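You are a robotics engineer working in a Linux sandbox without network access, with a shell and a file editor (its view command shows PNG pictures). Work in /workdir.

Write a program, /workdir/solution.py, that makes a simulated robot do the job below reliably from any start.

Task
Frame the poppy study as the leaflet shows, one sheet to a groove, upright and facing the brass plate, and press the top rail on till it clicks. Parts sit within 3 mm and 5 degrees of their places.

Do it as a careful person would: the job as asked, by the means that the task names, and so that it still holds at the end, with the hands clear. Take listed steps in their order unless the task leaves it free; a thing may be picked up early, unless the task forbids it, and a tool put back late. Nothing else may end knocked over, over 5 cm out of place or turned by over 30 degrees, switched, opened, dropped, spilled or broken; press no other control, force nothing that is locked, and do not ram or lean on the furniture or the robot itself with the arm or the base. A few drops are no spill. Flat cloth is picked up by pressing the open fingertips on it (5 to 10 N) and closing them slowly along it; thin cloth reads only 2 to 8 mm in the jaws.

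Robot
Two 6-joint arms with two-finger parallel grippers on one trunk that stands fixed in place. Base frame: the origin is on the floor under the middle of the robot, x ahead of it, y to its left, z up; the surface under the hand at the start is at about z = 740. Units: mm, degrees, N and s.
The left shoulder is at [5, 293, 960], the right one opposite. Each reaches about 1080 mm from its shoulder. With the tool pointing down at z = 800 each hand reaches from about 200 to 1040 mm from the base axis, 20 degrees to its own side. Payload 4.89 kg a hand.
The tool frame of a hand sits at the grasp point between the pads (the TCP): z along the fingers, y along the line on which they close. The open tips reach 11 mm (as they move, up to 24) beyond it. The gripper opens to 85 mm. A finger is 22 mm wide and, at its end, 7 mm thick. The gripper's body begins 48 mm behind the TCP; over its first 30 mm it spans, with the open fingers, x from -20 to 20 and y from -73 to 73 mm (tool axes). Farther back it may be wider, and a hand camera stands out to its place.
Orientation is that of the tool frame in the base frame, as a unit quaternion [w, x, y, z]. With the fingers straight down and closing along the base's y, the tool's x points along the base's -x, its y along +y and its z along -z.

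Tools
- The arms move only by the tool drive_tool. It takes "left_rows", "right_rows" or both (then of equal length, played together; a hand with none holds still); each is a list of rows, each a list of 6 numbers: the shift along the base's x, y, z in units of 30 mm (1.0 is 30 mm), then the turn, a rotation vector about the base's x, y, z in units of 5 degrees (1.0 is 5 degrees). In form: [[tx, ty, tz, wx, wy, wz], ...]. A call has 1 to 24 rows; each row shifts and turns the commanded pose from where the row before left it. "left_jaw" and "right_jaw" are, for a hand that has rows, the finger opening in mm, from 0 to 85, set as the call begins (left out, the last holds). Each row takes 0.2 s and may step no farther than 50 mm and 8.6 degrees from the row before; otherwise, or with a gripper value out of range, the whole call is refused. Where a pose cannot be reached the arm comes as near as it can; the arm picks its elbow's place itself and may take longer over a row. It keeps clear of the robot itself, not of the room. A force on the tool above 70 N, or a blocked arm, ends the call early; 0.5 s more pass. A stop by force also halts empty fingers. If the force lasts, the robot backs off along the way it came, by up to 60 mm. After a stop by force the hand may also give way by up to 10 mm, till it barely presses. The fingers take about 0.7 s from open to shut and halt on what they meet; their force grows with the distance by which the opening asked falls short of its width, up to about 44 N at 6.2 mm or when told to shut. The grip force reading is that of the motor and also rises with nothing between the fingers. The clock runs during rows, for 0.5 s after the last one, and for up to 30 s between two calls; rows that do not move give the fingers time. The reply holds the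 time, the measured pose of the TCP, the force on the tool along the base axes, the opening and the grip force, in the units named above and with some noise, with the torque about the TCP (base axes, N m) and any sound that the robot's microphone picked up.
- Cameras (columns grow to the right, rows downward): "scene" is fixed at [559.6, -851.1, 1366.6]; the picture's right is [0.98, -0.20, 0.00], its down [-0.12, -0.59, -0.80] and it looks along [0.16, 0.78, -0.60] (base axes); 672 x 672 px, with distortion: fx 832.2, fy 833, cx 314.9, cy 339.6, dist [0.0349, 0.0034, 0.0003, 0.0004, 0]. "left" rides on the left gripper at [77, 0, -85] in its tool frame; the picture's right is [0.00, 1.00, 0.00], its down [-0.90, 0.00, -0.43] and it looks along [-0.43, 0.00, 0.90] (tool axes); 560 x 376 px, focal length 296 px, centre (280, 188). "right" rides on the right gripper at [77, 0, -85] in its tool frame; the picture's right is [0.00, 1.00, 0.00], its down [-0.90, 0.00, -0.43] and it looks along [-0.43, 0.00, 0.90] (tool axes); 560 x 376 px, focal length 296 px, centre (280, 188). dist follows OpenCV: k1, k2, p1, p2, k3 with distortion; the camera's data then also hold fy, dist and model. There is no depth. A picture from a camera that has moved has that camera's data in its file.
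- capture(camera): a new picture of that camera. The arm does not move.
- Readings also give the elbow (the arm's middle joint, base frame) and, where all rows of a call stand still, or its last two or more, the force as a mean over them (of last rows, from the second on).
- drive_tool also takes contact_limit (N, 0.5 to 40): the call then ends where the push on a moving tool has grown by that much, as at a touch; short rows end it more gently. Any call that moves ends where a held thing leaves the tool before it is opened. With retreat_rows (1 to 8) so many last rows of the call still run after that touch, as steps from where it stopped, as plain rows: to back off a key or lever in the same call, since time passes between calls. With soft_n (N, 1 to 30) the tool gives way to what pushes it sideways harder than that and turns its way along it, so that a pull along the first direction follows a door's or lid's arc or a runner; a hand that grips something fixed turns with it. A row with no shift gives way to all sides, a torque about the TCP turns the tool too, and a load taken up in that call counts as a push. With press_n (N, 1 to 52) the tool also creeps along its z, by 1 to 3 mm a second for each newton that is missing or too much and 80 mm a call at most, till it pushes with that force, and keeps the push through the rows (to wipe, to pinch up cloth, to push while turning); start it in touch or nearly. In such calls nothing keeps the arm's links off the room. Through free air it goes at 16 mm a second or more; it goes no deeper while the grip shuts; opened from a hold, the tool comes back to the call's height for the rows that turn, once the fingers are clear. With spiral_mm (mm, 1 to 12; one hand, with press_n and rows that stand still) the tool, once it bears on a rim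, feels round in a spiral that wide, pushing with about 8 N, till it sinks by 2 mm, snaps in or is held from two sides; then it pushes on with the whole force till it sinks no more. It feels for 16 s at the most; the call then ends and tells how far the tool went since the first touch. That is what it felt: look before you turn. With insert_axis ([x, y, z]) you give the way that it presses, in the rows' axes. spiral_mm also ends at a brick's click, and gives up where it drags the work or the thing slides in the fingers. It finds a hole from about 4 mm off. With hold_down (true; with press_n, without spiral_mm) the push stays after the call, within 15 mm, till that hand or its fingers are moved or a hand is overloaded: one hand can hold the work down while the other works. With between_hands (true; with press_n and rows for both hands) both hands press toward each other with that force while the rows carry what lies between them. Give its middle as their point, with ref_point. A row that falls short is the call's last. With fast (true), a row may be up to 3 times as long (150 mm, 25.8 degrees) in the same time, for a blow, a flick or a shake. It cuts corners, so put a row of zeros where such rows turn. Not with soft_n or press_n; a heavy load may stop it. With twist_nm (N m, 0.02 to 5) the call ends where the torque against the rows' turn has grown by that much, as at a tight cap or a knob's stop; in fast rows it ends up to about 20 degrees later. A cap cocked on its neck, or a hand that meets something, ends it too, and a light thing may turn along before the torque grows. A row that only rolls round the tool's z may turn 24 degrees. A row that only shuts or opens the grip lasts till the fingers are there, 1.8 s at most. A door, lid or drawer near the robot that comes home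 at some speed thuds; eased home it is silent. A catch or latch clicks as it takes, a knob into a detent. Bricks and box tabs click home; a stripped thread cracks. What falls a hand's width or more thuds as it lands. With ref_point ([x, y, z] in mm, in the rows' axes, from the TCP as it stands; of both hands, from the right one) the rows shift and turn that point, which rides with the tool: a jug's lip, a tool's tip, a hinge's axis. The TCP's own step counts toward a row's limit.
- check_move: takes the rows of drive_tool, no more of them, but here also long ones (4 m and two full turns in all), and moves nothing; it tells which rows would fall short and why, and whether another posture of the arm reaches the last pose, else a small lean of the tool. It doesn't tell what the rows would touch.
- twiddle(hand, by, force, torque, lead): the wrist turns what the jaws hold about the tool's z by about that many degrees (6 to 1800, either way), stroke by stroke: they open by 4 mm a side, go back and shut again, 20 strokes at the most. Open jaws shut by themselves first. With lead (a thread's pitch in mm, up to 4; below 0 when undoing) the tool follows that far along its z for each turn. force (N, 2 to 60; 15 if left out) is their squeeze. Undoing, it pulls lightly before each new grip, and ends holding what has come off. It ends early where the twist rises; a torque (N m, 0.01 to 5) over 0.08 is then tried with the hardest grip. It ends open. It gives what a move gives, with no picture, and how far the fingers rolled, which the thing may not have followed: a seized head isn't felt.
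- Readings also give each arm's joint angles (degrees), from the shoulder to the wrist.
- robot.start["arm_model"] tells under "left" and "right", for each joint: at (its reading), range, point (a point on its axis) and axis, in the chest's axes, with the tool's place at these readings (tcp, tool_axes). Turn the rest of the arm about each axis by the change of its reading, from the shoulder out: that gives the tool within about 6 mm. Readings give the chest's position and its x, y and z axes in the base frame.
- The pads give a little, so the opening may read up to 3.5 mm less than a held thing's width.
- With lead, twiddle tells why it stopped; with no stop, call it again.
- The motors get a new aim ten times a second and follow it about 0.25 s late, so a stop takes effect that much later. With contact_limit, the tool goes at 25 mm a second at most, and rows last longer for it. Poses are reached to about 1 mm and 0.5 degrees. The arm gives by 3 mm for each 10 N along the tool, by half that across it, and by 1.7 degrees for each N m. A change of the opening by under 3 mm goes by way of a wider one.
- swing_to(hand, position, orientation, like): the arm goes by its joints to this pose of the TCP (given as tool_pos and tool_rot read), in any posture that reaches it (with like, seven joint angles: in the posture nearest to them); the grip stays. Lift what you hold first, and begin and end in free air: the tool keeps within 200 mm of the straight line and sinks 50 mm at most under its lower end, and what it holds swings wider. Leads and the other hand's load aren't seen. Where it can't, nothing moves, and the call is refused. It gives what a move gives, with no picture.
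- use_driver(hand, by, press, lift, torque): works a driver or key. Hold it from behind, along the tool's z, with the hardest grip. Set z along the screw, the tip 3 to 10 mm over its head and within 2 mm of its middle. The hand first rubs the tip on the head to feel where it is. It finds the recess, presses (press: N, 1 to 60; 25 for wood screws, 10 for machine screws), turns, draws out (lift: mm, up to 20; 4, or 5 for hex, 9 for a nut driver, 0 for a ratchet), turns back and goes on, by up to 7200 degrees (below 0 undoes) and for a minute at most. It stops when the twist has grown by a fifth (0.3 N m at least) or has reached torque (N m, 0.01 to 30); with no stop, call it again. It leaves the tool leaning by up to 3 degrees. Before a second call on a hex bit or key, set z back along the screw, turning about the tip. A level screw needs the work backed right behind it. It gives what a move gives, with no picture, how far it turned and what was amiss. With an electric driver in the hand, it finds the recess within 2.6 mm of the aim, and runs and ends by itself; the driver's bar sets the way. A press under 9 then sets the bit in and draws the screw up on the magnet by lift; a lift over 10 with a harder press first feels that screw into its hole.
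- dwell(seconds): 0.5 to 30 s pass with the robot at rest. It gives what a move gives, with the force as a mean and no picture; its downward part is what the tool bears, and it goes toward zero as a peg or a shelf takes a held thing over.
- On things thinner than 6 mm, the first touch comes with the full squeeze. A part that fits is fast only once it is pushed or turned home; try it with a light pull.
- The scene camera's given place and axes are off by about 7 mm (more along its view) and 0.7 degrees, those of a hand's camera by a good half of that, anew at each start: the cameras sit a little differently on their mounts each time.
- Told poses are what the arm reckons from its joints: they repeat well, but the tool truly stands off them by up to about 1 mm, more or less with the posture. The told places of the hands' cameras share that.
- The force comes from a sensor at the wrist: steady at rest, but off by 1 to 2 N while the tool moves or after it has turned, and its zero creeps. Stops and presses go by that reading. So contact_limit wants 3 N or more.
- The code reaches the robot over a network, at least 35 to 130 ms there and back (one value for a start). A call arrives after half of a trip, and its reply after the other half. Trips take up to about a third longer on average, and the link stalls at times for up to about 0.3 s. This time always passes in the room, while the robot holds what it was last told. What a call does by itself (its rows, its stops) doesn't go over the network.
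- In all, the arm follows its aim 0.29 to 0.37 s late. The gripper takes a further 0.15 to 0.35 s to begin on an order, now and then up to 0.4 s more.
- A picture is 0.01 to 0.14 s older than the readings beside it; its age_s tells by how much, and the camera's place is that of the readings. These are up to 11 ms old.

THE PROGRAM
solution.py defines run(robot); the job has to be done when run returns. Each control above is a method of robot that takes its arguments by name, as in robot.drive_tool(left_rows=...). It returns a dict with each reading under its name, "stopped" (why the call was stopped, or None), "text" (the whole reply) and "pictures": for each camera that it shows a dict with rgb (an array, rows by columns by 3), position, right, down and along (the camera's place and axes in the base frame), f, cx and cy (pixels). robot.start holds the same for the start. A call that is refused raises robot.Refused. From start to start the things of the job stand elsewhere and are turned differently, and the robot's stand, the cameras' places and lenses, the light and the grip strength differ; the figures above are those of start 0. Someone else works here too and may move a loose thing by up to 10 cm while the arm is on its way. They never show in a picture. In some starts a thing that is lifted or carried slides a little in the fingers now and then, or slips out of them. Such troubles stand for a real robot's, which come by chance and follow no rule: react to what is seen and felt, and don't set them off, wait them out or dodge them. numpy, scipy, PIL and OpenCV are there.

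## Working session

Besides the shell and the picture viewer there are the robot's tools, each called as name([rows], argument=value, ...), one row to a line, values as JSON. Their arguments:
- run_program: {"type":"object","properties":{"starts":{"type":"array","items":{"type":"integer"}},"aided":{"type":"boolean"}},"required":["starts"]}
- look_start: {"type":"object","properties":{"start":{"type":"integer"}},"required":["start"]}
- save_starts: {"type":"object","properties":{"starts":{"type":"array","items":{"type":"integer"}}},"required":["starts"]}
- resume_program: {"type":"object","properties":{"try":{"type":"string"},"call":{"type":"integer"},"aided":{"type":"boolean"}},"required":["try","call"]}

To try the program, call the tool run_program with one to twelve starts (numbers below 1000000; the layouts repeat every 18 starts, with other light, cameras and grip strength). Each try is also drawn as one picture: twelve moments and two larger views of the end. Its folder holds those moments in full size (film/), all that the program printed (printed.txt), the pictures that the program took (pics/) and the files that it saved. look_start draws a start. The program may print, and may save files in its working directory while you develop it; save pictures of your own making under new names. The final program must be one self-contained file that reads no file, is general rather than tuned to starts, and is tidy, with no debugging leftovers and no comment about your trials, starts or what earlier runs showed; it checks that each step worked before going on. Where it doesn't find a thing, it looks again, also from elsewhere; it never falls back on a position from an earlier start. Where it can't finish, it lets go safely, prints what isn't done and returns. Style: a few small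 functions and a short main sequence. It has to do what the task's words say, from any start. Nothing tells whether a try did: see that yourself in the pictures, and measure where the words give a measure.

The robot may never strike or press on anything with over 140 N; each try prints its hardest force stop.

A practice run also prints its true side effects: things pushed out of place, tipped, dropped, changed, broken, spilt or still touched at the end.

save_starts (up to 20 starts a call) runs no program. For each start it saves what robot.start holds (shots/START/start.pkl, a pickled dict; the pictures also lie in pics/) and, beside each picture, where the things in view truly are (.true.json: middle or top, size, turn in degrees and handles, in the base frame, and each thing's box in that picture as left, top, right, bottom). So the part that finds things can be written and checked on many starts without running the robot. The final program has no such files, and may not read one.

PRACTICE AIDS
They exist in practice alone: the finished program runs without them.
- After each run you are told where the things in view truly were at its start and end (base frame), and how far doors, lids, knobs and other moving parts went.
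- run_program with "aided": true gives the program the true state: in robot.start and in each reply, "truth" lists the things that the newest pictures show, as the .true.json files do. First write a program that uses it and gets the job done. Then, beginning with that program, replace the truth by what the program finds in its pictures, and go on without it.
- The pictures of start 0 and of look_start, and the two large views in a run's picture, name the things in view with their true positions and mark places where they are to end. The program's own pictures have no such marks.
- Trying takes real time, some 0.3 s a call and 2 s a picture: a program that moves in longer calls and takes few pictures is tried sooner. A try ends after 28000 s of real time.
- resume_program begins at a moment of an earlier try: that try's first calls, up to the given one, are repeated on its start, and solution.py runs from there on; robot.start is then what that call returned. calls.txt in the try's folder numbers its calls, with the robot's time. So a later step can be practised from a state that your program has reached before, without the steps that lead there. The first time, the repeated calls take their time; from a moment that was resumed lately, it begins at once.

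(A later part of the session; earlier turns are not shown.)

```bash
cd /workdir && cat dev/vision.py
```

```text
"""Frame the poppy study: four sheets go into their grooves, then the top rail is pressed on.

The right hand works; the left hand's camera watches what it holds. Things are found by fitting
box models to the edges in the hand cameras' pictures. Lengths are in mm, angles in degrees.
A thing's own axes: x along it, y toward its back, z up from its foot.
"""
from itertools import product

import cv2
import numpy as np
from scipy.optimize import linear_sum_assignment
from scipy.spatial.transform import Rotation

TABLE_Z, BOARD_Z = 740.0, 748.0
STANDS = [(x, y) for y in (-45, 65) for x in (-205, 205)]
SHEET_HEIGHT, RAIL_HEIGHT = 110.0, 19.0
SHEET_MIDDLE = np.array([0, 0, SHEET_HEIGHT / 2])
POST_TOP, GROOVE_FLOOR, PEG_TOP = 138.0, 27.0, 148.0
GROOVES = (13.5, 4.5, -4.5, -13.5)
# Faces against the board's wood (brightness, red, blue): backing, the study's sky and back, mount.
FACES = [(-0.42, -0.1, 0.28), (0.0, -0.25, 0.45), (-0.2, 0.03, 0.05), (0.03, -0.08, 0.15)]

CAMERA_AT, SIGHT = np.array([77.0, 0.0, -85.0]), 15.0
WORK_AREA, VANTAGES = (665, -260), [(-65, 0), (65, 0), (-15, -190), (-15, 190), (155, 0), (-125, 0)]
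PARK = {"left": (450, 300, 1100), "right": (520, -500, 1100)}
CLEAR_Z, CARRY_Z = 990.0, 1035.0
GRIP_DEPTH, TRIES, STILL = 28.0, 8, [0.0] * 6
SLIDING_GAP, SCOOP = 40.0, 40.0
CAMERA_BOX = np.array([(50, -25, -120), (105, 25, -55)])
HALF_TURN = np.diag([-1.0, -1.0, 1.0, 1.0])
EITHER_WAY = [np.eye(4), HALF_TURN]

# Shares of a thing's edges that a picture must bear out.
SURE, GOOD, FAIR = 0.75, 0.6, 0.35
# How far a pose may be off: three shifts and three turns, in the thing's own axes.
FIXED = (0.01,) * 6
LEVEL, NEARLY = (10, 10, 3, 0.01, 0.01, 3), (1, 1, 0.5, 0.01, 0.01, 0.2)
MOUNT, NEARLY_MOUNT = (5, 5, 5, 1, 1, 1), (1, 1, 1, 0.2, 0.2, 0.2)
IN_STAND = (10, 0.5, 0.5, 3, 0.3, 0.5)
SHEET_IN_HAND, RAIL_IN_HAND = (8, 0.3, 8, 0.2, 3, 0.2), (8, 0.5, 8, 1.5, 3, 0.2)
LYING, FALLEN, ACROSS = (10, 10, 4, 8, 3, 3), (10, 5, 10, 8, 3, 4), (0.01, 10, 0.01, 0.01, 0.01, 3)


# ---------------------------------------------------------------- poses and shapes

def pose(shift=(0, 0, 0), turn=(0, 0, 0)):
    matrix = np.eye(4)
    matrix[:3, :3] = Rotation.from_rotvec(turn, degrees=True).as_matrix()
    matrix[:3, 3] = shift
    return matrix


def twist(matrix):
    """The six numbers that pose() makes this matrix from."""
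    return np.r_[matrix[:3, 3], Rotation.from_matrix(matrix[:3, :3]).as_rotvec(degrees=True)]


def inverse(matrix):
    return np.linalg.inv(matrix)


def carry(matrix, points):
    return np.asarray(points, float) @ matrix[:3, :3].T + matrix[:3, 3]


def yaw_of(matrix):
    return np.degrees(np.arctan2(-matrix[0, 1], matrix[1, 1]))


def about(point, turn):
    """A turn about this point."""
    return pose(point, turn) @ pose(np.negative(point))


def grid(*axes):
    return np.array(list(product(*axes)), float)


def box(x, y, z):
    """Lower and upper corner of a box; a single number is a half-width."""
    return np.array([sorted(s) if np.ndim(s) else (-s, s) for s in (x, y, z)], float).T


def inside(points, boxes, margin=0.0):
    points = points[:, None]
    return ((points > boxes[:, 0] - margin) & (points < boxes[:, 1] + margin)).all(2).any(1)


def bounds(matrix, boxes):
    """The upright boxes that enclose these boxes after a move."""
    middle = carry(matrix, np.mean(boxes, 1))
    half = np.ptp(boxes, axis=1) / 2 @ np.abs(matrix[:3, :3]).T
    return np.stack([middle - half, middle + half], 1)


def is_clear(place, boxes, things, margin=1.5):
    """Whether these boxes, at this pose, keep off the table and these things."""
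    def meet(ones, others):
        ones, others = ones[:, None], np.asarray(others)
        return ((ones[..., 0, :] < others[:, 1] + margin) & (ones[..., 1, :] > others[:, 0] - margin)).all(2)

    moves = [inverse(thing.pose) @ place for thing in things]
    return bounds(place, boxes)[:, 0, 2].min() > TABLE_Z + margin and not any(
        (meet(bounds(move, boxes), thing.boxes) & meet(bounds(inverse(move), thing.boxes), boxes).T).any()
        for move, thing in zip(moves, things))


def edge_samples(boxes, spacing):
    """Points and directions along the edges of the solid that the boxes make up."""
    points, directions = [], []
    for (low, high), axis in product(boxes, range(3)):
        count = max(1, round((high - low)[axis] / spacing))
        places = [(low[k], high[k]) for k in range(3)]
        places[axis] = np.linspace(low[axis], high[axis], 2 * count + 1)[1::2]
        samples = grid(*places)
        around = grid(*[(0,) if k == axis else (-0.1, 0.1) for k in range(3)])
        on_edge = sum(inside(samples + step, boxes) for step in around) % 2 == 1
        points.append(samples[on_edge])
        directions.append(np.tile(np.eye(3)[axis], (on_edge.sum(), 1)))
    return np.vstack(points), np.vstack(directions)


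class Thing:
    """A rigid thing made of boxes, with the pose at which it was last seen."""

    def __init__(self, name, boxes, spacing=4.0, skip=None, clear=False):
        self.name, self.boxes, self.clear = name, np.array(boxes), clear
        points, directions = edge_samples(self.boxes, spacing)
        keep = ~inside(points, np.array(skip)) if skip else np.ones(len(points), bool)
        self.points, self.directions = points[keep], directions[keep]
        self.width = np.ptp(self.boxes[0, :, 1])
        self.pose = self.stand = None


def make_board():
    cheeks = [box((x - 50, x + 50), (y + 2.5 * s, y + 14.5 * s), (0, 18))
              for x, y in STANDS for s in (-1, 1)]
    slots = [box((x - 51, x + 51), (y - 3, y + 3), (-1, 19)) for x, y in STANDS]
    return Thing("framing board", [box(300, 130, (-8, 0))] + cheeks, 7.0, slots)


def make_frame():
    posts = [box((69 * s, 98 * s), 22, (14, POST_TOP)) for s in (-1, 1)]
    base, sill, plate = box(105, 50, (0, 14)), box(69, 22, (14, 32)), box(35, (-44, -28), (14, 14.6))
    return Thing("box frame", [base, sill, plate] + posts, skip=[box(80, 21.5, (15, 150))])


def make_sheet(name, thickness, clear=False):
    return Thing(name, [box(75, thickness / 2, (0, SHEET_HEIGHT))], 3.0, clear=clear)


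def make_rail():
    return Thing("top rail", [box(98, 22, (0, RAIL_HEIGHT))], 3.0)


def make_table_edge():
    return Thing("table's edge", [box(500, (0, 100), (-20, 0))], 8.0,
                 [box(510, (1, 101), 21), box(510, 1, (-21, -1))])


def tip_reach(gap):
    """How far the fingertips stand beyond the TCP at this opening."""
    return 24 - 13 * (gap / 85) ** 2.5


def gripper_boxes(gap):
    """Fingertips, links and body of a gripper, in tool axes."""
    half, tip = gap / 2, tip_reach(gap)
    fingers = [box(11, (s * half, s * (half + 8)), (tip - 20, tip)) for s in (-1, 1)]
    knuckles = [box(13, (s * half, s * (half + 22)), (tip - 48, tip - 20)) for s in (-1, 1)]
    links = [box(20, (s * half, s * (half + 45)), (-48, tip - 48)) for s in (-1, 1)]
    return np.array(fingers + knuckles + links + [box(38, 73, (-200, -48))])


# ---------------------------------------------------------------- seeing

class Camera:
    """A hand's camera; pose is how it truly sits against its told place."""

    def __init__(self):
        self.pose = np.eye(4)


class View:
    """One picture, with the grippers that may hide things in it."""

    def __init__(self, picture, camera, grippers):
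        self.image = cv2.GaussianBlur(picture["rgb"].astype(np.float32), (0, 0), 0.6)
        self.told = pose(picture["position"])
        axes = np.array([picture["right"], picture["down"], picture["along"]]).T
        self.told[:3, :3] = Rotation.from_matrix(axes).as_matrix()
        self.f, self.centre = picture["f"], np.array([picture["cx"], picture["cy"]]) - 0.5
        self.camera, self.grippers = camera, grippers

    @property
    def pose(self):
        return self.told @ self.camera.pose

    def pixels(self, points):
        local = carry(inverse(self.pose), points)
        return local[:, :2] / np.maximum(local[:, 2:], 1) * self.f + self.centre

    def colours(self, pixels):
        """Colours at a 2-d array of pixels."""
        return cv2.remap(self.image, pixels.astype(np.float32), None, cv2.INTER_LINEAR,
                         borderMode=cv2.BORDER_REPLICATE)

    def shows(self, points, things=()):
        """Which points lie in the picture, hidden neither by a gripper nor by these things."""
        pixels = self.pixels(points)
        seen = ((pixels > 3) & (pixels < np.array(self.image.shape[1::-1]) - 4)).all(1)
        solids = [(t.pose, t.boxes + [[0.05], [-0.05]]) for t in things if not t.clear]
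        solids += [(tool, boxes + [[-2], [2]]) for tool, boxes in self.grippers]
        for place, boxes in solids:
            local = inverse(place)
            eye = carry(local, self.pose[:3, 3])
            rays = carry(local, points[seen]) - eye + 1e-9
            cuts = (boxes[:, :, None] - eye) / rays
            enter, leave = cuts.min(1).max(2), cuts.max(1).min(2)
            seen[seen] = ~((enter < leave) & (enter > 0) & (enter < 1)).any(0)
        return seen


def match_edges(view, thing, scene, reach):
    """Pair the thing's visible edge points with edges in the picture, up to reach pixels off.

    Gives the points, their edges' normals, where along these the picture's edges lie, and how
    clear each is (0 to 1).
    """
    world = carry(thing.pose, thing.points)
    pixels = view.pixels(world)
    along = view.pixels(world + thing.directions @ thing.pose[:3, :3].T) - pixels
    length = np.linalg.norm(along, axis=1)
    use = view.shows(world, scene) & (length > 0.15)
    if use.sum() < 10:
        return None
    pixels, along = pixels[use], along[use] / length[use, None]
    normals = along[:, ::-1] * (1, -1)
    offsets = np.arange(-reach - 5, reach + 5.1, 0.5)
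    line = pixels[:, None] + offsets[:, None] * normals[:, None]
    profile = sum(view.colours(line + s * along[:, None]) for s in (-1.5, 0, 1.5)) / 3
    slope = np.linalg.norm(np.gradient(profile, 0.5, axis=1), axis=2)
    before, after = np.roll(slope, 1, 1), np.roll(slope, -1, 1)
    peaks = (slope >= before) & (slope > after)
    peaks[:, [0, -1]] = False
    clarity = peaks * slope ** 2 / (slope ** 2 + 8.0 ** 2)
    rows = np.arange(len(pixels))

    near = cv2.GaussianBlur(clarity, (9, 1), 1.2 + reach / 10)
    shifts = grid(*[np.arange(-reach, reach + 0.1, 0.5 if reach < 6 else 1)] * 2)
    shifts = shifts[np.linalg.norm(shifts, axis=1) <= reach]
    columns = np.rint((shifts @ normals.T - offsets[0]) * 2).astype(int)
    votes = near[rows, columns].sum(1) * (1 - 0.1 * (shifts ** 2).sum(1) / (reach ** 2 + 1))
    expected = normals @ shifts[votes.argmax()]

    spread = 1.0 + reach / 10
    liked = clarity * np.exp(-0.5 * ((offsets - expected[:, None]) / spread) ** 2)
    best = rows, liked.argmax(1)
    bend = np.minimum(before[best] + after[best] - 2 * slope[best], -1e-6)
    found = offsets[best[1]] + np.clip(0.25 * (before[best] - after[best]) / bend, -0.25, 0.25)
    weight = clarity[best] * (np.abs(found - expected) < 2.5 * spread)
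    return thing.points[use], normals, (pixels * normals).sum(1) + found, weight


def edge_errors(view, thing, points, normals, targets):
    """Pixel errors of matched points, and how they change with the thing's and the camera's pose."""
    to_camera = inverse(view.pose) @ thing.pose
    seen = carry(to_camera, points)
    flat = seen[:, :2] / seen[:, 2:]
    errors = ((flat * view.f + view.centre) * normals).sum(1) - targets
    push = np.c_[normals, -(flat * normals).sum(1)] * view.f / seen[:, 2:]
    own = push @ to_camera[:3, :3]
    return errors, {thing: np.c_[own, np.radians(np.cross(points, own))],
                    view.camera: -np.c_[push, np.radians(np.cross(seen, push))]}


def fit(views, scene, doubts, reach=12):
    """Move things and cameras till the models' edges lie on those in the pictures.

    doubts gives, for each thing or camera that may move, how far off its pose may be (3 shifts,
    3 turns). The scene's things may hide each other.
    """
    slots = {item: slice(6 * k, 6 * k + 6) for k, item in enumerate(doubts)}
    first = {item: item.pose for item in doubts}
    stiffness = 1 / np.concatenate(list(doubts.values())) ** 2
    for radius in (reach, reach // 2, reach // 4, 0, 0):
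        pairs = [(view, thing, match_edges(view, thing, scene, radius))
                 for view in views for thing in doubts if isinstance(thing, Thing)]
        pairs = [pair for pair in pairs if pair[2]]
        for tolerance in (radius + 1, radius / 3 + 0.7, 0.7, 0.5):
            system = np.diag(stiffness)
            pull = stiffness * np.concatenate([twist(inverse(first[i]) @ i.pose) for i in doubts])
            for view, thing, (points, normals, targets, weight) in pairs:
                errors, parts = edge_errors(view, thing, points, normals, targets)
                slopes = np.zeros((len(errors), len(pull)))
                for item in parts.keys() & slots.keys():
                    slopes[:, slots[item]] = parts[item]
                weighted = slopes.T * weight / (1 + (errors / tolerance) ** 2) / 2
                system += weighted @ slopes
                pull += weighted @ errors
            step = -np.linalg.solve(system, pull)
            for item, slot in slots.items():
                item.pose = item.pose @ pose(step[slot][:3], step[slot][3:])


def support(views, thing, scene):
    """The share of the thing's visible edges that the pictures bear out."""
    borne, visible = 0, 0
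    for view in views:
        if matched := match_edges(view, thing, scene, 0):
            errors, _ = edge_errors(view, thing, *matched[:3])
            borne += np.sum((np.abs(errors) < 1.0) & (matched[3] > 0.3))
            visible += len(errors)
    return borne / max(visible, len(thing.points) / 5)


def colour_of(views, thing, points, scene):
    """The median colour at these points of a thing, or None if they don't show."""
    world = carry(thing.pose, points)
    found = np.vstack([view.colours(view.pixels(world)[None])[0][view.shows(world, scene)]
                       for view in views])
    return np.median(found, 0) + 1 if len(found) > len(points) / 3 else None


def plan_view(views, scene, points, redness):
    """At a level grid of points: whether it is redder than this (-1 to 1), and its edges.

    An edge is a complex number whose angle is twice that of the edge's normal.
    """
    red, edges, looks = 0, 0, 0
    flat, shape = points.reshape(-1, 3), points.shape[:2]
    for view in views:
        rgb = np.log(view.colours(view.pixels(flat).reshape(*shape, 2)) + 5)
        dy, dx = np.gradient(rgb, axis=(0, 1))
        seen = view.shows(flat, scene).reshape(shape)
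        red += seen * np.clip((rgb[..., 0] - rgb[..., 1] - redness) / 0.07, -1, 1)
        edges += seen * ((dx + 1j * dy) ** 2).sum(2) / ((dx ** 2 + dy ** 2).sum(2) + 0.003)
        looks += seen
    red, edges = red / np.maximum(looks, 1), edges / np.maximum(looks, 1)
    for thing in scene:
        taken = inside(carry(inverse(thing.pose), flat), thing.boxes, 5).reshape(shape)
        red[taken], edges[taken] = -1, 0
    return red, edges


def search(views, scene, size, height, redness, count=6):
    """Likely poses of a level rectangle: by its outline and, if it is red, by its colour."""
    def contrast(image, plus, minus):
        kernel = plus / plus.sum() - minus / minus.sum()
        return cv2.filter2D(image, -1, kernel, borderType=cv2.BORDER_CONSTANT)

    cell = 3.0
    xs, ys = np.arange(400, 1050, cell), np.arange(-950, 450, cell)
    points = np.stack(np.broadcast_arrays(xs, ys[:, None], BOARD_Z + height), 2)
    red, edges = plan_view(views, scene, points, redness or 0)
    span = np.arange(-(n := int(np.hypot(*size) / 2 / cell) + 5), n + 1) * cell
    yaws, scores = np.arange(-180, 0, 2), []
    for turn in np.exp(-1j * np.radians(yaws)):
        local = (span + 1j * span[:, None]) * turn
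        end, side = np.abs(local.real) - size[0] / 2, np.abs(local.imag) - size[1] / 2
        beyond = np.maximum(end, side)
        outline = np.abs(beyond) < 4
        scores.append(contrast((edges * turn ** 2).real, outline & (end > side), outline & (side > end)))
        if redness is not None:
            scores[-1] += contrast(red, beyond < 0, (beyond > 0) & (beyond < 12))
    best, best_yaw = np.max(scores, 0), yaws[np.argmax(scores, 0)]
    guesses = []
    for _ in range(count):
        row, column = np.unravel_index(best.argmax(), best.shape)
        guesses.append(pose(points[row, column] - (0, 0, height), (0, 0, best_yaw[row, column])))
        cv2.circle(best, (int(column), int(row)), 8, -9, -1)
    return guesses


def best_fit(views, scene, thing, guesses, doubt, possible=lambda place: True):
    """Fit the thing from each guess and keep the possible pose that the pictures bear out best."""
    tried = [(0.0, thing.pose)]
    for guess in guesses:
        thing.pose = guess
        solids = list({*scene, thing})
        fit(views, solids, {thing: doubt})
        if possible(thing.pose):
            tried.append((support(views, thing, solids), thing.pose))
    score, thing.pose = max(tried, key=lambda result: result[0])
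    return score
```

```bash
cd /workdir && cat dev/task.py
```

```text
# ---------------------------------------------------------------- hands

class Failure(Exception):
    """A step could not be done."""


class Missed(Exception):
    """The part has left the fingers, or is not where they expected it."""


def downward(position, heading=0.0, pitch=0.0):
    """A tool pose with the fingers pointing down, then pitched back toward the camera's side."""
    return pose(position, (0, 0, heading)) @ pose(turn=(0, 180 + pitch, 0))


def aimed(target, distance, heading=0.0, tilt=SIGHT):
    """The tool pose whose camera looks at the target, tilted that far from straight down."""
    tool = downward((0, 0, 0), heading, SIGHT - tilt)
    sight = np.array([-np.sin(np.radians(SIGHT)), 0, np.cos(np.radians(SIGHT))])
    return pose(target - carry(tool, CAMERA_AT + distance * sight)) @ tool


def raised(place, by):
    return pose((0, 0, by)) @ place


def at_height(place, z):
    return raised(place, z - place[2, 3])


def heading_and_lean(tool):
    """The tool's turn about the vertical, then its lean from straight down as a rotation vector."""
    turn = tool @ inverse(downward((0, 0, 0)))
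    heading = np.degrees(np.arctan2(turn[1, 0] - turn[0, 1], turn[0, 0] + turn[1, 1]))
    return np.r_[heading, twist(pose(turn=(0, 0, -heading)) @ turn)[3:]]


def rows_between(start, end, step, swing=8.0):
    """Rows for a straight move whose heading never passes through the wrist's dead side."""
    first, last = heading_and_lean(start), heading_and_lean(end)
    shift = end[:3, 3] - start[:3, 3]
    count = int(max(np.linalg.norm(shift) / step, np.linalg.norm(last - first) / swing)) + 1
    turns = [pose(turn=(0, 0, angles[0])) @ pose(turn=angles[1:])
             for angles in np.linspace(first, last, count + 1)]
    return [[*shift / count / 30, *twist(after @ inverse(before))[3:] / 5]
            for before, after in zip(turns, turns[1:])]


class Hand:
    """One arm with its gripper and camera, and the part that it holds."""

    def __init__(self, robot, side, readings):
        self.robot, self.side, self.readings = robot, side, readings
        self.camera = Camera()
        self.part, self.hold, self.taken_from, self.heard = None, None, None, ""

    @property
    def pose(self):
        tool = pose(self.readings[f"{self.side}_tool_pos"])
        tool[:3, :3] = Rotation.from_quat(np.roll(self.readings[f"{self.side}_tool_rot"], -1)).as_matrix()
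        return tool

    @property
    def gap(self):
        return self.readings[f"{self.side}_finger_gap"]

    def drive(self, rows, jaw=None, **limits):
        """Play the rows; tell whether they ran to their end."""
        if jaw is not None:
            limits[f"{self.side}_jaw"] = jaw
        for first in range(0, len(rows), 24):
            reply = self.robot.drive_tool(**{f"{self.side}_rows": rows[first:first + 24]}, **limits)
            self.readings.update(reply)
            self.heard += "".join(line for line in reply["text"].splitlines() if "heard" in line)
            if self.part:
                self.part.pose = self.pose @ self.hold
                if self.gap < self.part.width / 2:
                    self.part = None
                    raise Missed
            if reply["stopped"]:
                return False
        return True

    def reach(self, target, step=5.0, force=5.0):
        """Move gently; tell whether the hand got there without touching anything."""
        return self.drive(rows_between(self.pose, target, step), contact_limit=force)

    def move(self, target, step=40.0, jaw=None):
        """Move through free air."""
        for _ in range(2):
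            if not self.drive(rows_between(self.pose, target, step) + [STILL], jaw):
                break
            if np.linalg.norm(twist(inverse(target) @ self.pose) * (1, 1, 1, 2, 2, 2)) < 6:
                return
        raise Failure(f"the {self.side} hand cannot get to {target[:3, 3].round()}")

    def travel(self, target, jaw=None):
        """Go over the top of everything on the board."""
        height = CARRY_Z if self.part else CLEAR_Z
        if self.pose[2, 3] < height - 8:
            self.move(at_height(self.pose, height))
        if target[2, 3] < height - 8:
            self.move(at_height(target, height), jaw=jaw)
        self.move(target, jaw=jaw)

    def park(self):
        if np.linalg.norm(self.pose[:3, 3] - PARK[self.side]) > 10:
            self.travel(downward(PARK[self.side]))

    def can_visit(self, *targets):
        """Whether the arm reaches these poses, one after the other."""
        rows = [row for start, end in zip((self.pose, *targets), targets)
                for row in rows_between(start, end, 400, 60)]
        return "short" not in self.robot.check_move(**{f"{self.side}_rows": rows})["text"]

    def grasp(self, part):
        self.drive([STILL] * 5, jaw=0)
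        if abs(self.gap - part.width) > 2 + part.width / 10:
            raise Missed
        self.part, self.hold, self.taken_from = part, inverse(self.pose) @ part.pose, part.pose

    def release(self):
        self.part = None
        self.drive([STILL] * 4, jaw=min(self.gap + 18, 62))

    def withdraw(self):
        """Put a part that is still held back where it came from, and rise."""
        if self.part:
            place = self.taken_from @ inverse(self.hold)
            self.travel(raised(place, 35))
            self.reach(place)
            self.release()
        self.move(at_height(self.pose, CARRY_Z))


# ---------------------------------------------------------------- finding things

class Bench:
    """The two hands and what is known of the things before them."""

    def __init__(self, robot):
        self.robot, readings = robot, dict(robot.start)
        self.hand, self.watcher = Hand(robot, "right", readings), Hand(robot, "left", readings)
        self.board, self.frame, self.rail = make_board(), make_frame(), make_rail()
        self.sheets = [make_sheet("backing board", 4), make_sheet("poppy study", 4),
                       make_sheet("window mount", 3), make_sheet("glass pane", 3, clear=True)]

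    def scene(self, *but):
        """The things whose places are known."""
        things = [self.board, self.frame, self.rail, *self.sheets]
        return [thing for thing in things if thing.pose is not None and thing not in but]

    def look(self, hand, tool=None, jaw=None):
        if tool is not None:
            hand.travel(tool, jaw)
        picture = self.robot.capture(camera=hand.side)["pictures"][hand.side]
        return View(picture, hand.camera,
                    [(h.pose, gripper_boxes(h.gap)) for h in (self.hand, self.watcher)])


def find_from_above(bench, thing, size, height, redness, doubt, lies):
    """Search for a thing, from more and more places till it is found.

    lies are the poses that it may have against the middle of its outline.
    """
    def possible(place):
        return np.linalg.norm(place[:2, 3] - middle) < 330 and is_clear(place, thing.boxes, scene, -5)

    bench.watcher.park()
    middle, views = WORK_AREA if thing.pose is None else thing.pose[:2, 3], []
    scene = bench.scene(thing)
    hiding = [other for other in scene if other is not bench.board]
    for x, y in np.clip(np.add(VANTAGES, middle), (540, -720), (760, -80)):
        views = views[-1:] + [bench.look(bench.hand, aimed((x, y, BOARD_Z), 470, tilt=8))]
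        if len(views) == 2:
            guesses = [place @ lie for place in search(views, hiding, size, height, redness) for lie in lies]
            if best_fit(views, scene, thing, guesses, doubt, possible) > (GOOD if redness else SURE):
                return views
    thing.pose = None
    raise Failure(f"the {thing.name} is not to be seen")


def find_frame(bench):
    return find_from_above(bench, bench.frame, (210, 100), 14, 0.23, LEVEL, EITHER_WAY)


def survey(bench):
    """Find board and frame, learn how the right camera sits, and tell the sheets apart."""
    hand, board, frame = bench.hand, bench.board, bench.frame
    for _ in range(3):
        board.pose = frame.pose = None
        views = find_from_above(bench, board, (600, 260), 0, -0.03, LEVEL, EITHER_WAY)
        views += find_frame(bench)
        front = (yaw_of(board.pose) + 180) % 180 - 90
        fronts = [bench.look(hand, aimed(carry(board.pose, (x, 10, 60)), 340, front, 35))
                  for x in (-150, 150)]
        turned = [bench.look(hand, aimed(carry(frame.pose, (0, 0, 70)), 300, heading))
                  for heading in (70, -70)]
        for reach in (14, 4):
            fit(views[-2:] + fronts + turned, [board, frame],
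                {board: LEVEL, frame: LEVEL, hand.camera: MOUNT}, reach)
        if min(support([view], frame, [board, frame]) for view in views[-2:] + turned) > GOOD:
            return name_sheets(bench, fronts)
    raise Failure("the pictures of the frame do not agree")


def stand_guesses(stand):
    return [stand @ pose((x, 0, 0), (lean, 0, 0)) for x in (0, -20, 20) for lean in (0, -4, 4)]


def name_sheets(bench, views):
    """Tell by the colour of its face which sheet is in which stand, and which way the study faces."""
    probe, scene = make_sheet("sheet", 4), [bench.board, bench.frame]
    band = grid(np.linspace(-60, 60, 25), (-2.5,), (98, 101, 104))
    white = colour_of(views, bench.board, grid(np.linspace(-290, 290, 59), (-90, 10), (0.5,)), scene)
    stands, costs = [bench.board.pose @ pose((x, y, 0)) for x, y in STANDS], []
    for stand in stands:
        best_fit(views, scene, probe, stand_guesses(stand), IN_STAND)
        colour = colour_of(views, probe, band, scene)
        if colour is None or white is None:
            raise Failure("a stand is hidden")
        red, green, blue = np.log(colour / white)
        looks = np.array([green / 3, red - green, blue - green])
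        costs.append([np.linalg.norm(looks - face) for face in FACES])
    costs = np.array(costs)
    table = np.c_[costs[:, 0], costs[:, 1:3].min(1), costs[:, 3], np.full(4, 0.2)]
    for k, n in zip(*linear_sum_assignment(table)):
        backward = n == 1 and costs[k, 2] < costs[k, 1]
        bench.sheets[n].pose = stands[k] @ pose(turn=(0, 0, 180 * backward))
        bench.sheets[n].stand = bench.sheets[n].pose


# ---------------------------------------------------------------- setting a held part on its seat

def watch_frame(bench):
    """Bring the left camera to where it sees the frame most nearly from its front or back."""
    headings = np.arange(-95, -24, 5)
    facing = np.abs(np.sin(np.radians(headings - yaw_of(bench.frame.pose))))
    tool = aimed(carry(bench.frame.pose, (0, 0, 130)), 330, headings[facing.argmax()], 55)
    if np.linalg.norm(twist(inverse(tool) @ bench.watcher.pose)) > 10:
        bench.watcher.travel(tool)


def measure(bench, part):
    """Measure the frame and the held part together; tell whether the frame is still there."""
    hand, watcher, frame, board = bench.hand, bench.watcher, bench.frame, bench.board
    watch_frame(bench)
    side, top = bench.look(watcher), bench.look(hand)
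    before, scene = frame.pose, bench.scene()
    fit([side], scene, {board: FIXED, watcher.camera: MOUNT}, 14)
    fit([side, top], scene, {board: NEARLY, frame: LEVEL, watcher.camera: NEARLY_MOUNT})
    if support([side], frame, scene) < GOOD:
        frame.pose = before
        return False
    pad = carry(hand.pose, [(0, 0, tip_reach(hand.gap) - 3)])
    doubt = RAIL_IN_HAND if part is bench.rail else SHEET_IN_HAND
    guesses = [part.pose @ pose(slide) for slide in grid((0, -25, 25), (0,), (0, -8, -16))]
    if best_fit([side], scene, part, guesses, doubt,
                lambda place: inside(carry(inverse(place), pad), part.boxes, 2)[0]) < FAIR:
        raise Failure(f"the {part.name} is not to be seen in the fingers")
    fit([side, top], scene, {frame: NEARLY, part: doubt, watcher.camera: NEARLY_MOUNT}, 3)
    hand.hold = inverse(hand.pose) @ part.pose
    return True


def misfit(one, other):
    """How far apart a part's lower corners are at these two poses."""
    corners = grid((-75, 75), (0,), (0,))
    return np.linalg.norm(carry(one, corners) - carry(other, corners), axis=1).max()


def line_up(bench, part, seat, gate):
    """Bring the held part right over its seat, with its foot at the gate's height over the frame's."""
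    hand, frame = bench.hand, bench.frame

    def place(height):
        return frame.pose @ at_height(seat, height)

    for _ in range(3):
        hand.travel(place(PEG_TOP + 30) @ inverse(hand.hold))
        if not measure(bench, part):
            find_frame(bench)
            continue
        hand.move(place(gate + 15) @ inverse(hand.hold), step=10)
        if hand.reach(place(gate) @ inverse(hand.hold)) and measure(bench, part):
            for _ in range(4):
                if misfit(part.pose, place(gate)) < 0.7:
                    break
                hand.move(place(gate) @ inverse(hand.hold))
            return
    raise Failure(f"the {part.name} cannot be lined up with the frame")


# ---------------------------------------------------------------- sliding a lying part

def slide(bench, hand, part, spots, shift):
    """Press both fingertips on a spot of the part and draw it along; tell whether there was room."""
    along = np.degrees(np.arctan2(part.pose[1, 0], part.pose[0, 0])) % 180 - 90
    solids, others = [*gripper_boxes(SLIDING_GAP), CAMERA_BOX], bench.scene(part, bench.board)
    for pitch, spot, heading in product((0, 20, -25), spots, (along, along - 180 * np.sign(along))):
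        start = downward(carry(part.pose, spot), heading, pitch) @ pose((0, 0, -tip_reach(SLIDING_GAP)))
        end = pose(shift) @ start
        if (all(is_clear(raised(tool, 12), solids, others) for tool in (start, end))
                and hand.can_visit(at_height(start, CLEAR_Z), start, end, at_height(end, CLEAR_Z))):
            break
    else:
        return False
    hand.travel(raised(start, 25), jaw=SLIDING_GAP)
    if not hand.reach(raised(start, -10), force=3):
        hand.drive([STILL] * 3, press_n=6)
        hand.drive(rows_between(start, end, 4), press_n=6)
        part.pose = pose(shift) @ part.pose
    return True


# ---------------------------------------------------------------- sheets

def sheet_grip(*places):
    """The grip on a sheet's top edge, whichever way round suits the wrist at these places."""
    grip = downward((0, 0, SHEET_HEIGHT + tip_reach(0) - GRIP_DEPTH))
    return min(grip, grip @ HALF_TURN, key=lambda g: max(abs(yaw_of(p @ g)) for p in places))


def pick_from_stand(bench, sheet, seat):
    """Take the sheet from its stand; tell whether it was there."""
    hand, board = bench.hand, bench.board
    bench.watcher.park()
    grip = sheet_grip(sheet.stand, bench.frame.pose @ seat)
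    front = (yaw_of(sheet.stand) + 180) % 180 - 90
    views = [bench.look(hand, aimed(carry(sheet.stand, (0, 0, 55)), 290, front, 35), jaw=30),
             bench.look(hand, raised(sheet.stand @ grip, 85))]
    stand = inverse(board.pose) @ sheet.stand
    fit(views, bench.scene(), {board: NEARLY}, 4)
    sheet.stand = board.pose @ stand
    found = best_fit(views, bench.scene(), sheet, stand_guesses(sheet.stand), IN_STAND) > GOOD
    sheet.pose = sheet.stand @ pose((found * (inverse(sheet.stand) @ sheet.pose)[0, 3], 0, 0))
    if found:
        hand.move(raised(sheet.pose @ grip, GRIP_DEPTH + 8), step=20)
        if not hand.reach(sheet.pose @ grip):
            raise Missed
        hand.grasp(sheet)
    return found


def find_fallen(bench, sheet):
    """Find the sheet where it lies; its foot is the edge nearest to where the foot last was."""
    before = sheet.pose
    lies = [pose((0, 0, z), (90 + slope, 0, 0)) @ pose(-SHEET_MIDDLE)
            for z, slope in ((-6, 0), (10, -14), (10, 14), (22, 0), (38, -19), (38, 19))]
    find_from_above(bench, sheet, (150, SHEET_HEIGHT), 10, None, FALLEN, lies)
    ways = [sheet.pose @ about(SHEET_MIDDLE, turn) for turn in np.vstack([np.zeros(3), 180 * np.eye(3)])]
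    sheet.pose = min(ways, key=lambda way: misfit(way, before))


def find_table_edge(bench, sheet):
    """A pose on the table's front edge, with y pointing inward."""
    edge, board = make_table_edge(), bench.board
    views = [bench.look(bench.hand, aimed((x, np.clip(sheet.pose[1, 3], -700, 0), TABLE_Z), 400, tilt=8))
             for x in (560, 600)]
    guesses = [at_height(board.pose @ pose((0, -y, 0), (0, 0, yaw)), TABLE_Z)
               for y in range(150, 260, 15) for yaw in (-4, 0, 4)]
    if best_fit(views, bench.scene(), edge, guesses, ACROSS) < GOOD:
        raise Failure("the table's edge is not to be seen")
    return edge.pose


def way_to_edge(bench, sheet, edge):
    """The next shift of a lying sheet: out past the board's end, then forward till it overhangs."""
    board, middle = bench.board.pose, carry(sheet.pose, SHEET_MIDDLE)
    side = np.sign(carry(inverse(board), middle)[0])
    room = (side * bounds(inverse(board) @ sheet.pose, sheet.boxes)[0, :, 0]).min() - 300
    back = carry(inverse(edge), middle)[1]
    if room < 4 and back > 60:
        return board[:3, 0] * side * (18 - room)
    return edge[:3, 1] * (22 - back)


def bring_to_edge(bench, sheet, edge):
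    """Slide the lying sheet, with the nearer hand, till a part of it overhangs the table."""
    spots = grid((0, -35, 35), (0,), (10, 100) if sheet.name == "window mount" else (55, 35, 75))
    for _ in range(TRIES):
        shift = way_to_edge(bench, sheet, edge)
        if np.linalg.norm(shift) < 5:
            return
        hand = bench.hand if sheet.pose[1, 3] < bench.board.pose[1, 3] else bench.watcher
        if hand is bench.watcher:
            bench.hand.park()
        if not slide(bench, hand, sheet, spots, shift):
            break
        find_fallen(bench, sheet)
    raise Failure(f"the fallen {sheet.name} cannot be slid to the table's edge")


def leaning(place, angle):
    """A lying sheet's pose when its top edge has been raised by this angle about its foot."""
    return place @ pose(turn=(-angle * np.sign(place[2, 1]), 0, 0))


def scoop(bench, sheet, grip):
    """Raise the overhanging top edge on the lower finger, then grip it."""
    hand, tilted = bench.hand, leaning(sheet.pose, SCOOP)
    on_pad = carry(tilted, (0, -20 * np.sign(sheet.pose[2, 1]), SHEET_HEIGHT))
    under = pose(carry(sheet.pose, (0, 0, SHEET_HEIGHT)) - on_pad) @ tilted @ grip
    hand.travel(pose(35 * sheet.pose[:3, 2]) @ under, jaw=52)
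    if not hand.reach(under) or not hand.reach(tilted @ grip):
        raise Missed
    sheet.pose = tilted
    hand.grasp(sheet)


def turn_over(bench, sheet, lying):
    """Lay the held sheet down again like a page, with the held edge away from the table's edge."""
    hand = bench.hand
    laid = pose(-30 * lying[:3, 2]) @ lying @ about(SHEET_MIDDLE, (180, 0, 0))
    tool = leaning(laid, SCOOP) @ inverse(hand.hold)
    hand.travel(raised(tool, 20))
    hand.reach(raised(tool, -5), force=3)
    hand.release()
    hand.move(hand.pose @ pose((0, 0, -50)), step=4)
    sheet.pose = laid @ about(SHEET_MIDDLE, (0, 180, 0))


def pick_fallen(bench, sheet, seat):
    """Take up a fallen sheet at the table's edge. Only the study has a right way up."""
    find_fallen(bench, sheet)
    edge = find_table_edge(bench, sheet)
    bring_to_edge(bench, sheet, edge)
    facing = sheet.pose[:3, 2] @ edge[:3, 1]
    if abs(facing) < 0.75:
        raise Failure(f"the fallen {sheet.name} lies crosswise")
    if facing > 0:
        sheet.pose = sheet.pose @ about(SHEET_MIDDLE, (0, 180, 0))
    lying = sheet.pose
    scoop(bench, sheet, sheet_grip(bench.frame.pose @ seat))
    if facing > 0 and sheet.name == "poppy study":
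        turn_over(bench, sheet, lying)
        pick_fallen(bench, sheet, seat)


def lower_sheet(bench, sheet, seat, first):
    """Slide the held sheet down its groove as far as the fingers can go; tell whether it went."""
    hand, frame = bench.hand, bench.frame
    line_up(bench, sheet, seat, POST_TOP + 4)
    if not hand.reach(raised(hand.pose, -16), step=3, force=4):
        return False
    seated = frame.pose @ seat @ inverse(hand.hold)
    tips_clear = frame.pose[2, 3] + POST_TOP + tip_reach(0) + 1
    hand.reach(at_height(hand.pose, seated[2, 3] if first else tips_clear), force=8)
    if (inverse(frame.pose) @ sheet.pose)[2, 3] > GROOVE_FLOOR + GRIP_DEPTH + 8:
        return False
    return support([bench.look(hand)], frame, bench.scene()) > FAIR


def feel_seated(bench, sheet, seat):
    """Tap the sheet's top edge with shut fingers to check that it is right down."""
    hand = bench.hand
    level = (bench.frame.pose @ seat)[2, 3] + SHEET_HEIGHT + tip_reach(0)
    hand.move(at_height(hand.pose, level + GRIP_DEPTH + 15))
    hand.drive([STILL] * 3, jaw=0)
    for force in (4, 10):
        hand.reach(at_height(hand.pose, level - 4), force=force)
        if hand.pose[2, 3] < level + 2.5:
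            return
    raise Failure(f"the {sheet.name} sticks out of its groove")


def frame_sheet(bench, sheet, groove):
    hand, frame, seat = bench.hand, bench.frame, pose((0, groove, GROOVE_FLOOR))
    for _ in range(TRIES):
        try:
            if not hand.part:
                if not pick_from_stand(bench, sheet, seat):
                    pick_fallen(bench, sheet, seat)
                hand.move(at_height(hand.pose, CARRY_Z), step=20)
            if lower_sheet(bench, sheet, seat, first=groove == GROOVES[0]):
                break
            find_frame(bench)
        except Missed:
            hand.release()
    else:
        raise Failure(f"the {sheet.name} does not go into its groove")
    hand.release()
    sheet.pose = None
    if not sheet.clear:
        frame.boxes = np.vstack([frame.boxes, sheet.boxes + seat[:3, 3]])
    feel_seated(bench, sheet, seat)


# ---------------------------------------------------------------- top rail

def plan_rail_grip(bench, place, span=60):
    """The deepest, most central grip across the rail that has room, and the opening for it."""
    options = product((62, 54), range(-span, span + 1, 5), np.arange(1.5, 10), (0, 180))
    for opening, along, height, heading in sorted(
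            options, key=lambda o: abs(o[1]) / 8 + o[2] - o[0] / 8):
        tool = place @ downward((along, 0, height + tip_reach(44)), heading)
        solids = [*gripper_boxes(opening), *gripper_boxes(44)[:2], CAMERA_BOX]
        if abs(yaw_of(tool)) < 115 and is_clear(tool, solids, bench.scene(bench.rail)):
            return tool, opening
    return None


def make_room(bench):
    """Draw the rail the shortest free way to where the hand has room on both its sides."""
    rail, others = bench.rail, bench.scene(bench.rail)
    body, hand_room = [box(97, 21, (5, RAIL_HEIGHT))], [box(20, 48, (5, 70)), box(40, 85, (70, 160))]
    for shift in sorted(grid(range(-80, 81, 10), range(-80, 81, 10), (0,)), key=np.linalg.norm):
        way = [pose(shift * share) @ rail.pose for share in np.linspace(0.2, 1, 5)]
        if (is_clear(way[-1], hand_room, others) and all(is_clear(p, body, others, 0) for p in way)
                and slide(bench, bench.hand, rail, [(0, 0, RAIL_HEIGHT)], shift)):
            return
    raise Failure("there is no room for the fingers beside the top rail")


def pick_rail(bench):
    hand, rail = bench.hand, bench.rail
    find_frame(bench)
    lies = [pose(turn=(roll, 0, 0)) for roll in (0, -12, 12)]
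    find_from_above(bench, rail, (196, 44), RAIL_HEIGHT - 2, 0.23, LYING, lies)
    middle, heading = carry(rail.pose, (0, 0, RAIL_HEIGHT)), (yaw_of(rail.pose) + 90) % 180 - 90
    views = [bench.look(hand, aimed(middle, 270, heading / 2, 30), jaw=62),
             bench.look(hand, downward((*middle[:2], BOARD_Z + PEG_TOP + 35), heading))]
    fit(views, bench.scene(), {bench.board: NEARLY}, 4)
    guesses = [rail.pose @ about((0, 0, RAIL_HEIGHT), (roll, 0, 0)) for roll in (0, -6, 6)]
    if best_fit(views, bench.scene(), rail, guesses, LYING) < GOOD:
        raise Missed
    if not (plan := plan_rail_grip(bench, rail.pose)):
        make_room(bench)
        raise Missed
    tool, opening = plan
    above = tool @ pose((0, 0, -45))
    hand.move(at_height(above, hand.pose[2, 3]), jaw=opening)
    hand.move(above, step=20)
    if support([bench.look(hand)], rail, bench.scene()) < FAIR or not hand.reach(tool):
        raise Missed
    hand.grasp(rail)
    hand.move(raised(hand.pose, 170), step=20)


def rail_seat(bench):
    """The rail's place on the posts, whichever way round is nearer for the wrist."""
    seat = pose((0, 0, POST_TOP))
    return min(seat, seat @ HALF_TURN,
               key=lambda s: abs(yaw_of(bench.frame.pose @ s @ inverse(bench.hand.hold))))


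def press_rail(bench):
    """Set the held rail on the pegs and press; tell whether it has clicked."""
    hand = bench.hand
    line_up(bench, bench.rail, rail_seat(bench), PEG_TOP + 4)
    hand.heard = ""
    hand.reach(raised(hand.pose, -17), step=3, force=6)
    for force in (10, 18, 28):
        on_pegs = (inverse(bench.frame.pose) @ bench.rail.pose)[2, 3] < PEG_TOP - 4
        if "snap" in hand.heard or not on_pegs:
            break
        hand.drive([STILL] * 6, press_n=force)
    return "snap" in hand.heard


def fit_rail(bench):
    hand, rail, frame = bench.hand, bench.rail, bench.frame
    for _ in range(TRIES):
        try:
            if not hand.part:
                pick_rail(bench)
            if press_rail(bench):
                break
            find_frame(bench)
        except Missed:
            hand.release()
    else:
        raise Failure("the top rail does not click on")
    seat = rail_seat(bench)
    hand.release()
    hand.move(at_height(hand.pose, CARRY_Z))
    rail.pose = frame.pose @ seat
    views = [bench.look(bench.watcher), bench.look(hand)]
    fit(views, bench.scene(), {frame: NEARLY, rail: LYING}, 6)
    if misfit(rail.pose, frame.pose @ seat) > 2.5:
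        raise Failure("the top rail does not sit flush on the posts")


def run(robot):
    bench = Bench(robot)
    left = [part.name for part in (*bench.sheets, bench.rail)]
    try:
        survey(bench)
        for sheet, groove in zip(bench.sheets, GROOVES):
            frame_sheet(bench, sheet, groove)
            left.remove(sheet.name)
        fit_rail(bench)
        print("The study is framed and the top rail has clicked on.")
    except (Failure, robot.Refused) as problem:
        print(f"Stopped: {problem}. Not fitted: {', '.join(left)}.")
    for last_step in (bench.hand.withdraw, bench.watcher.park):
        try:
            last_step()
        except (Failure, Missed, robot.Refused):
            print("A hand could not be withdrawn.")
```

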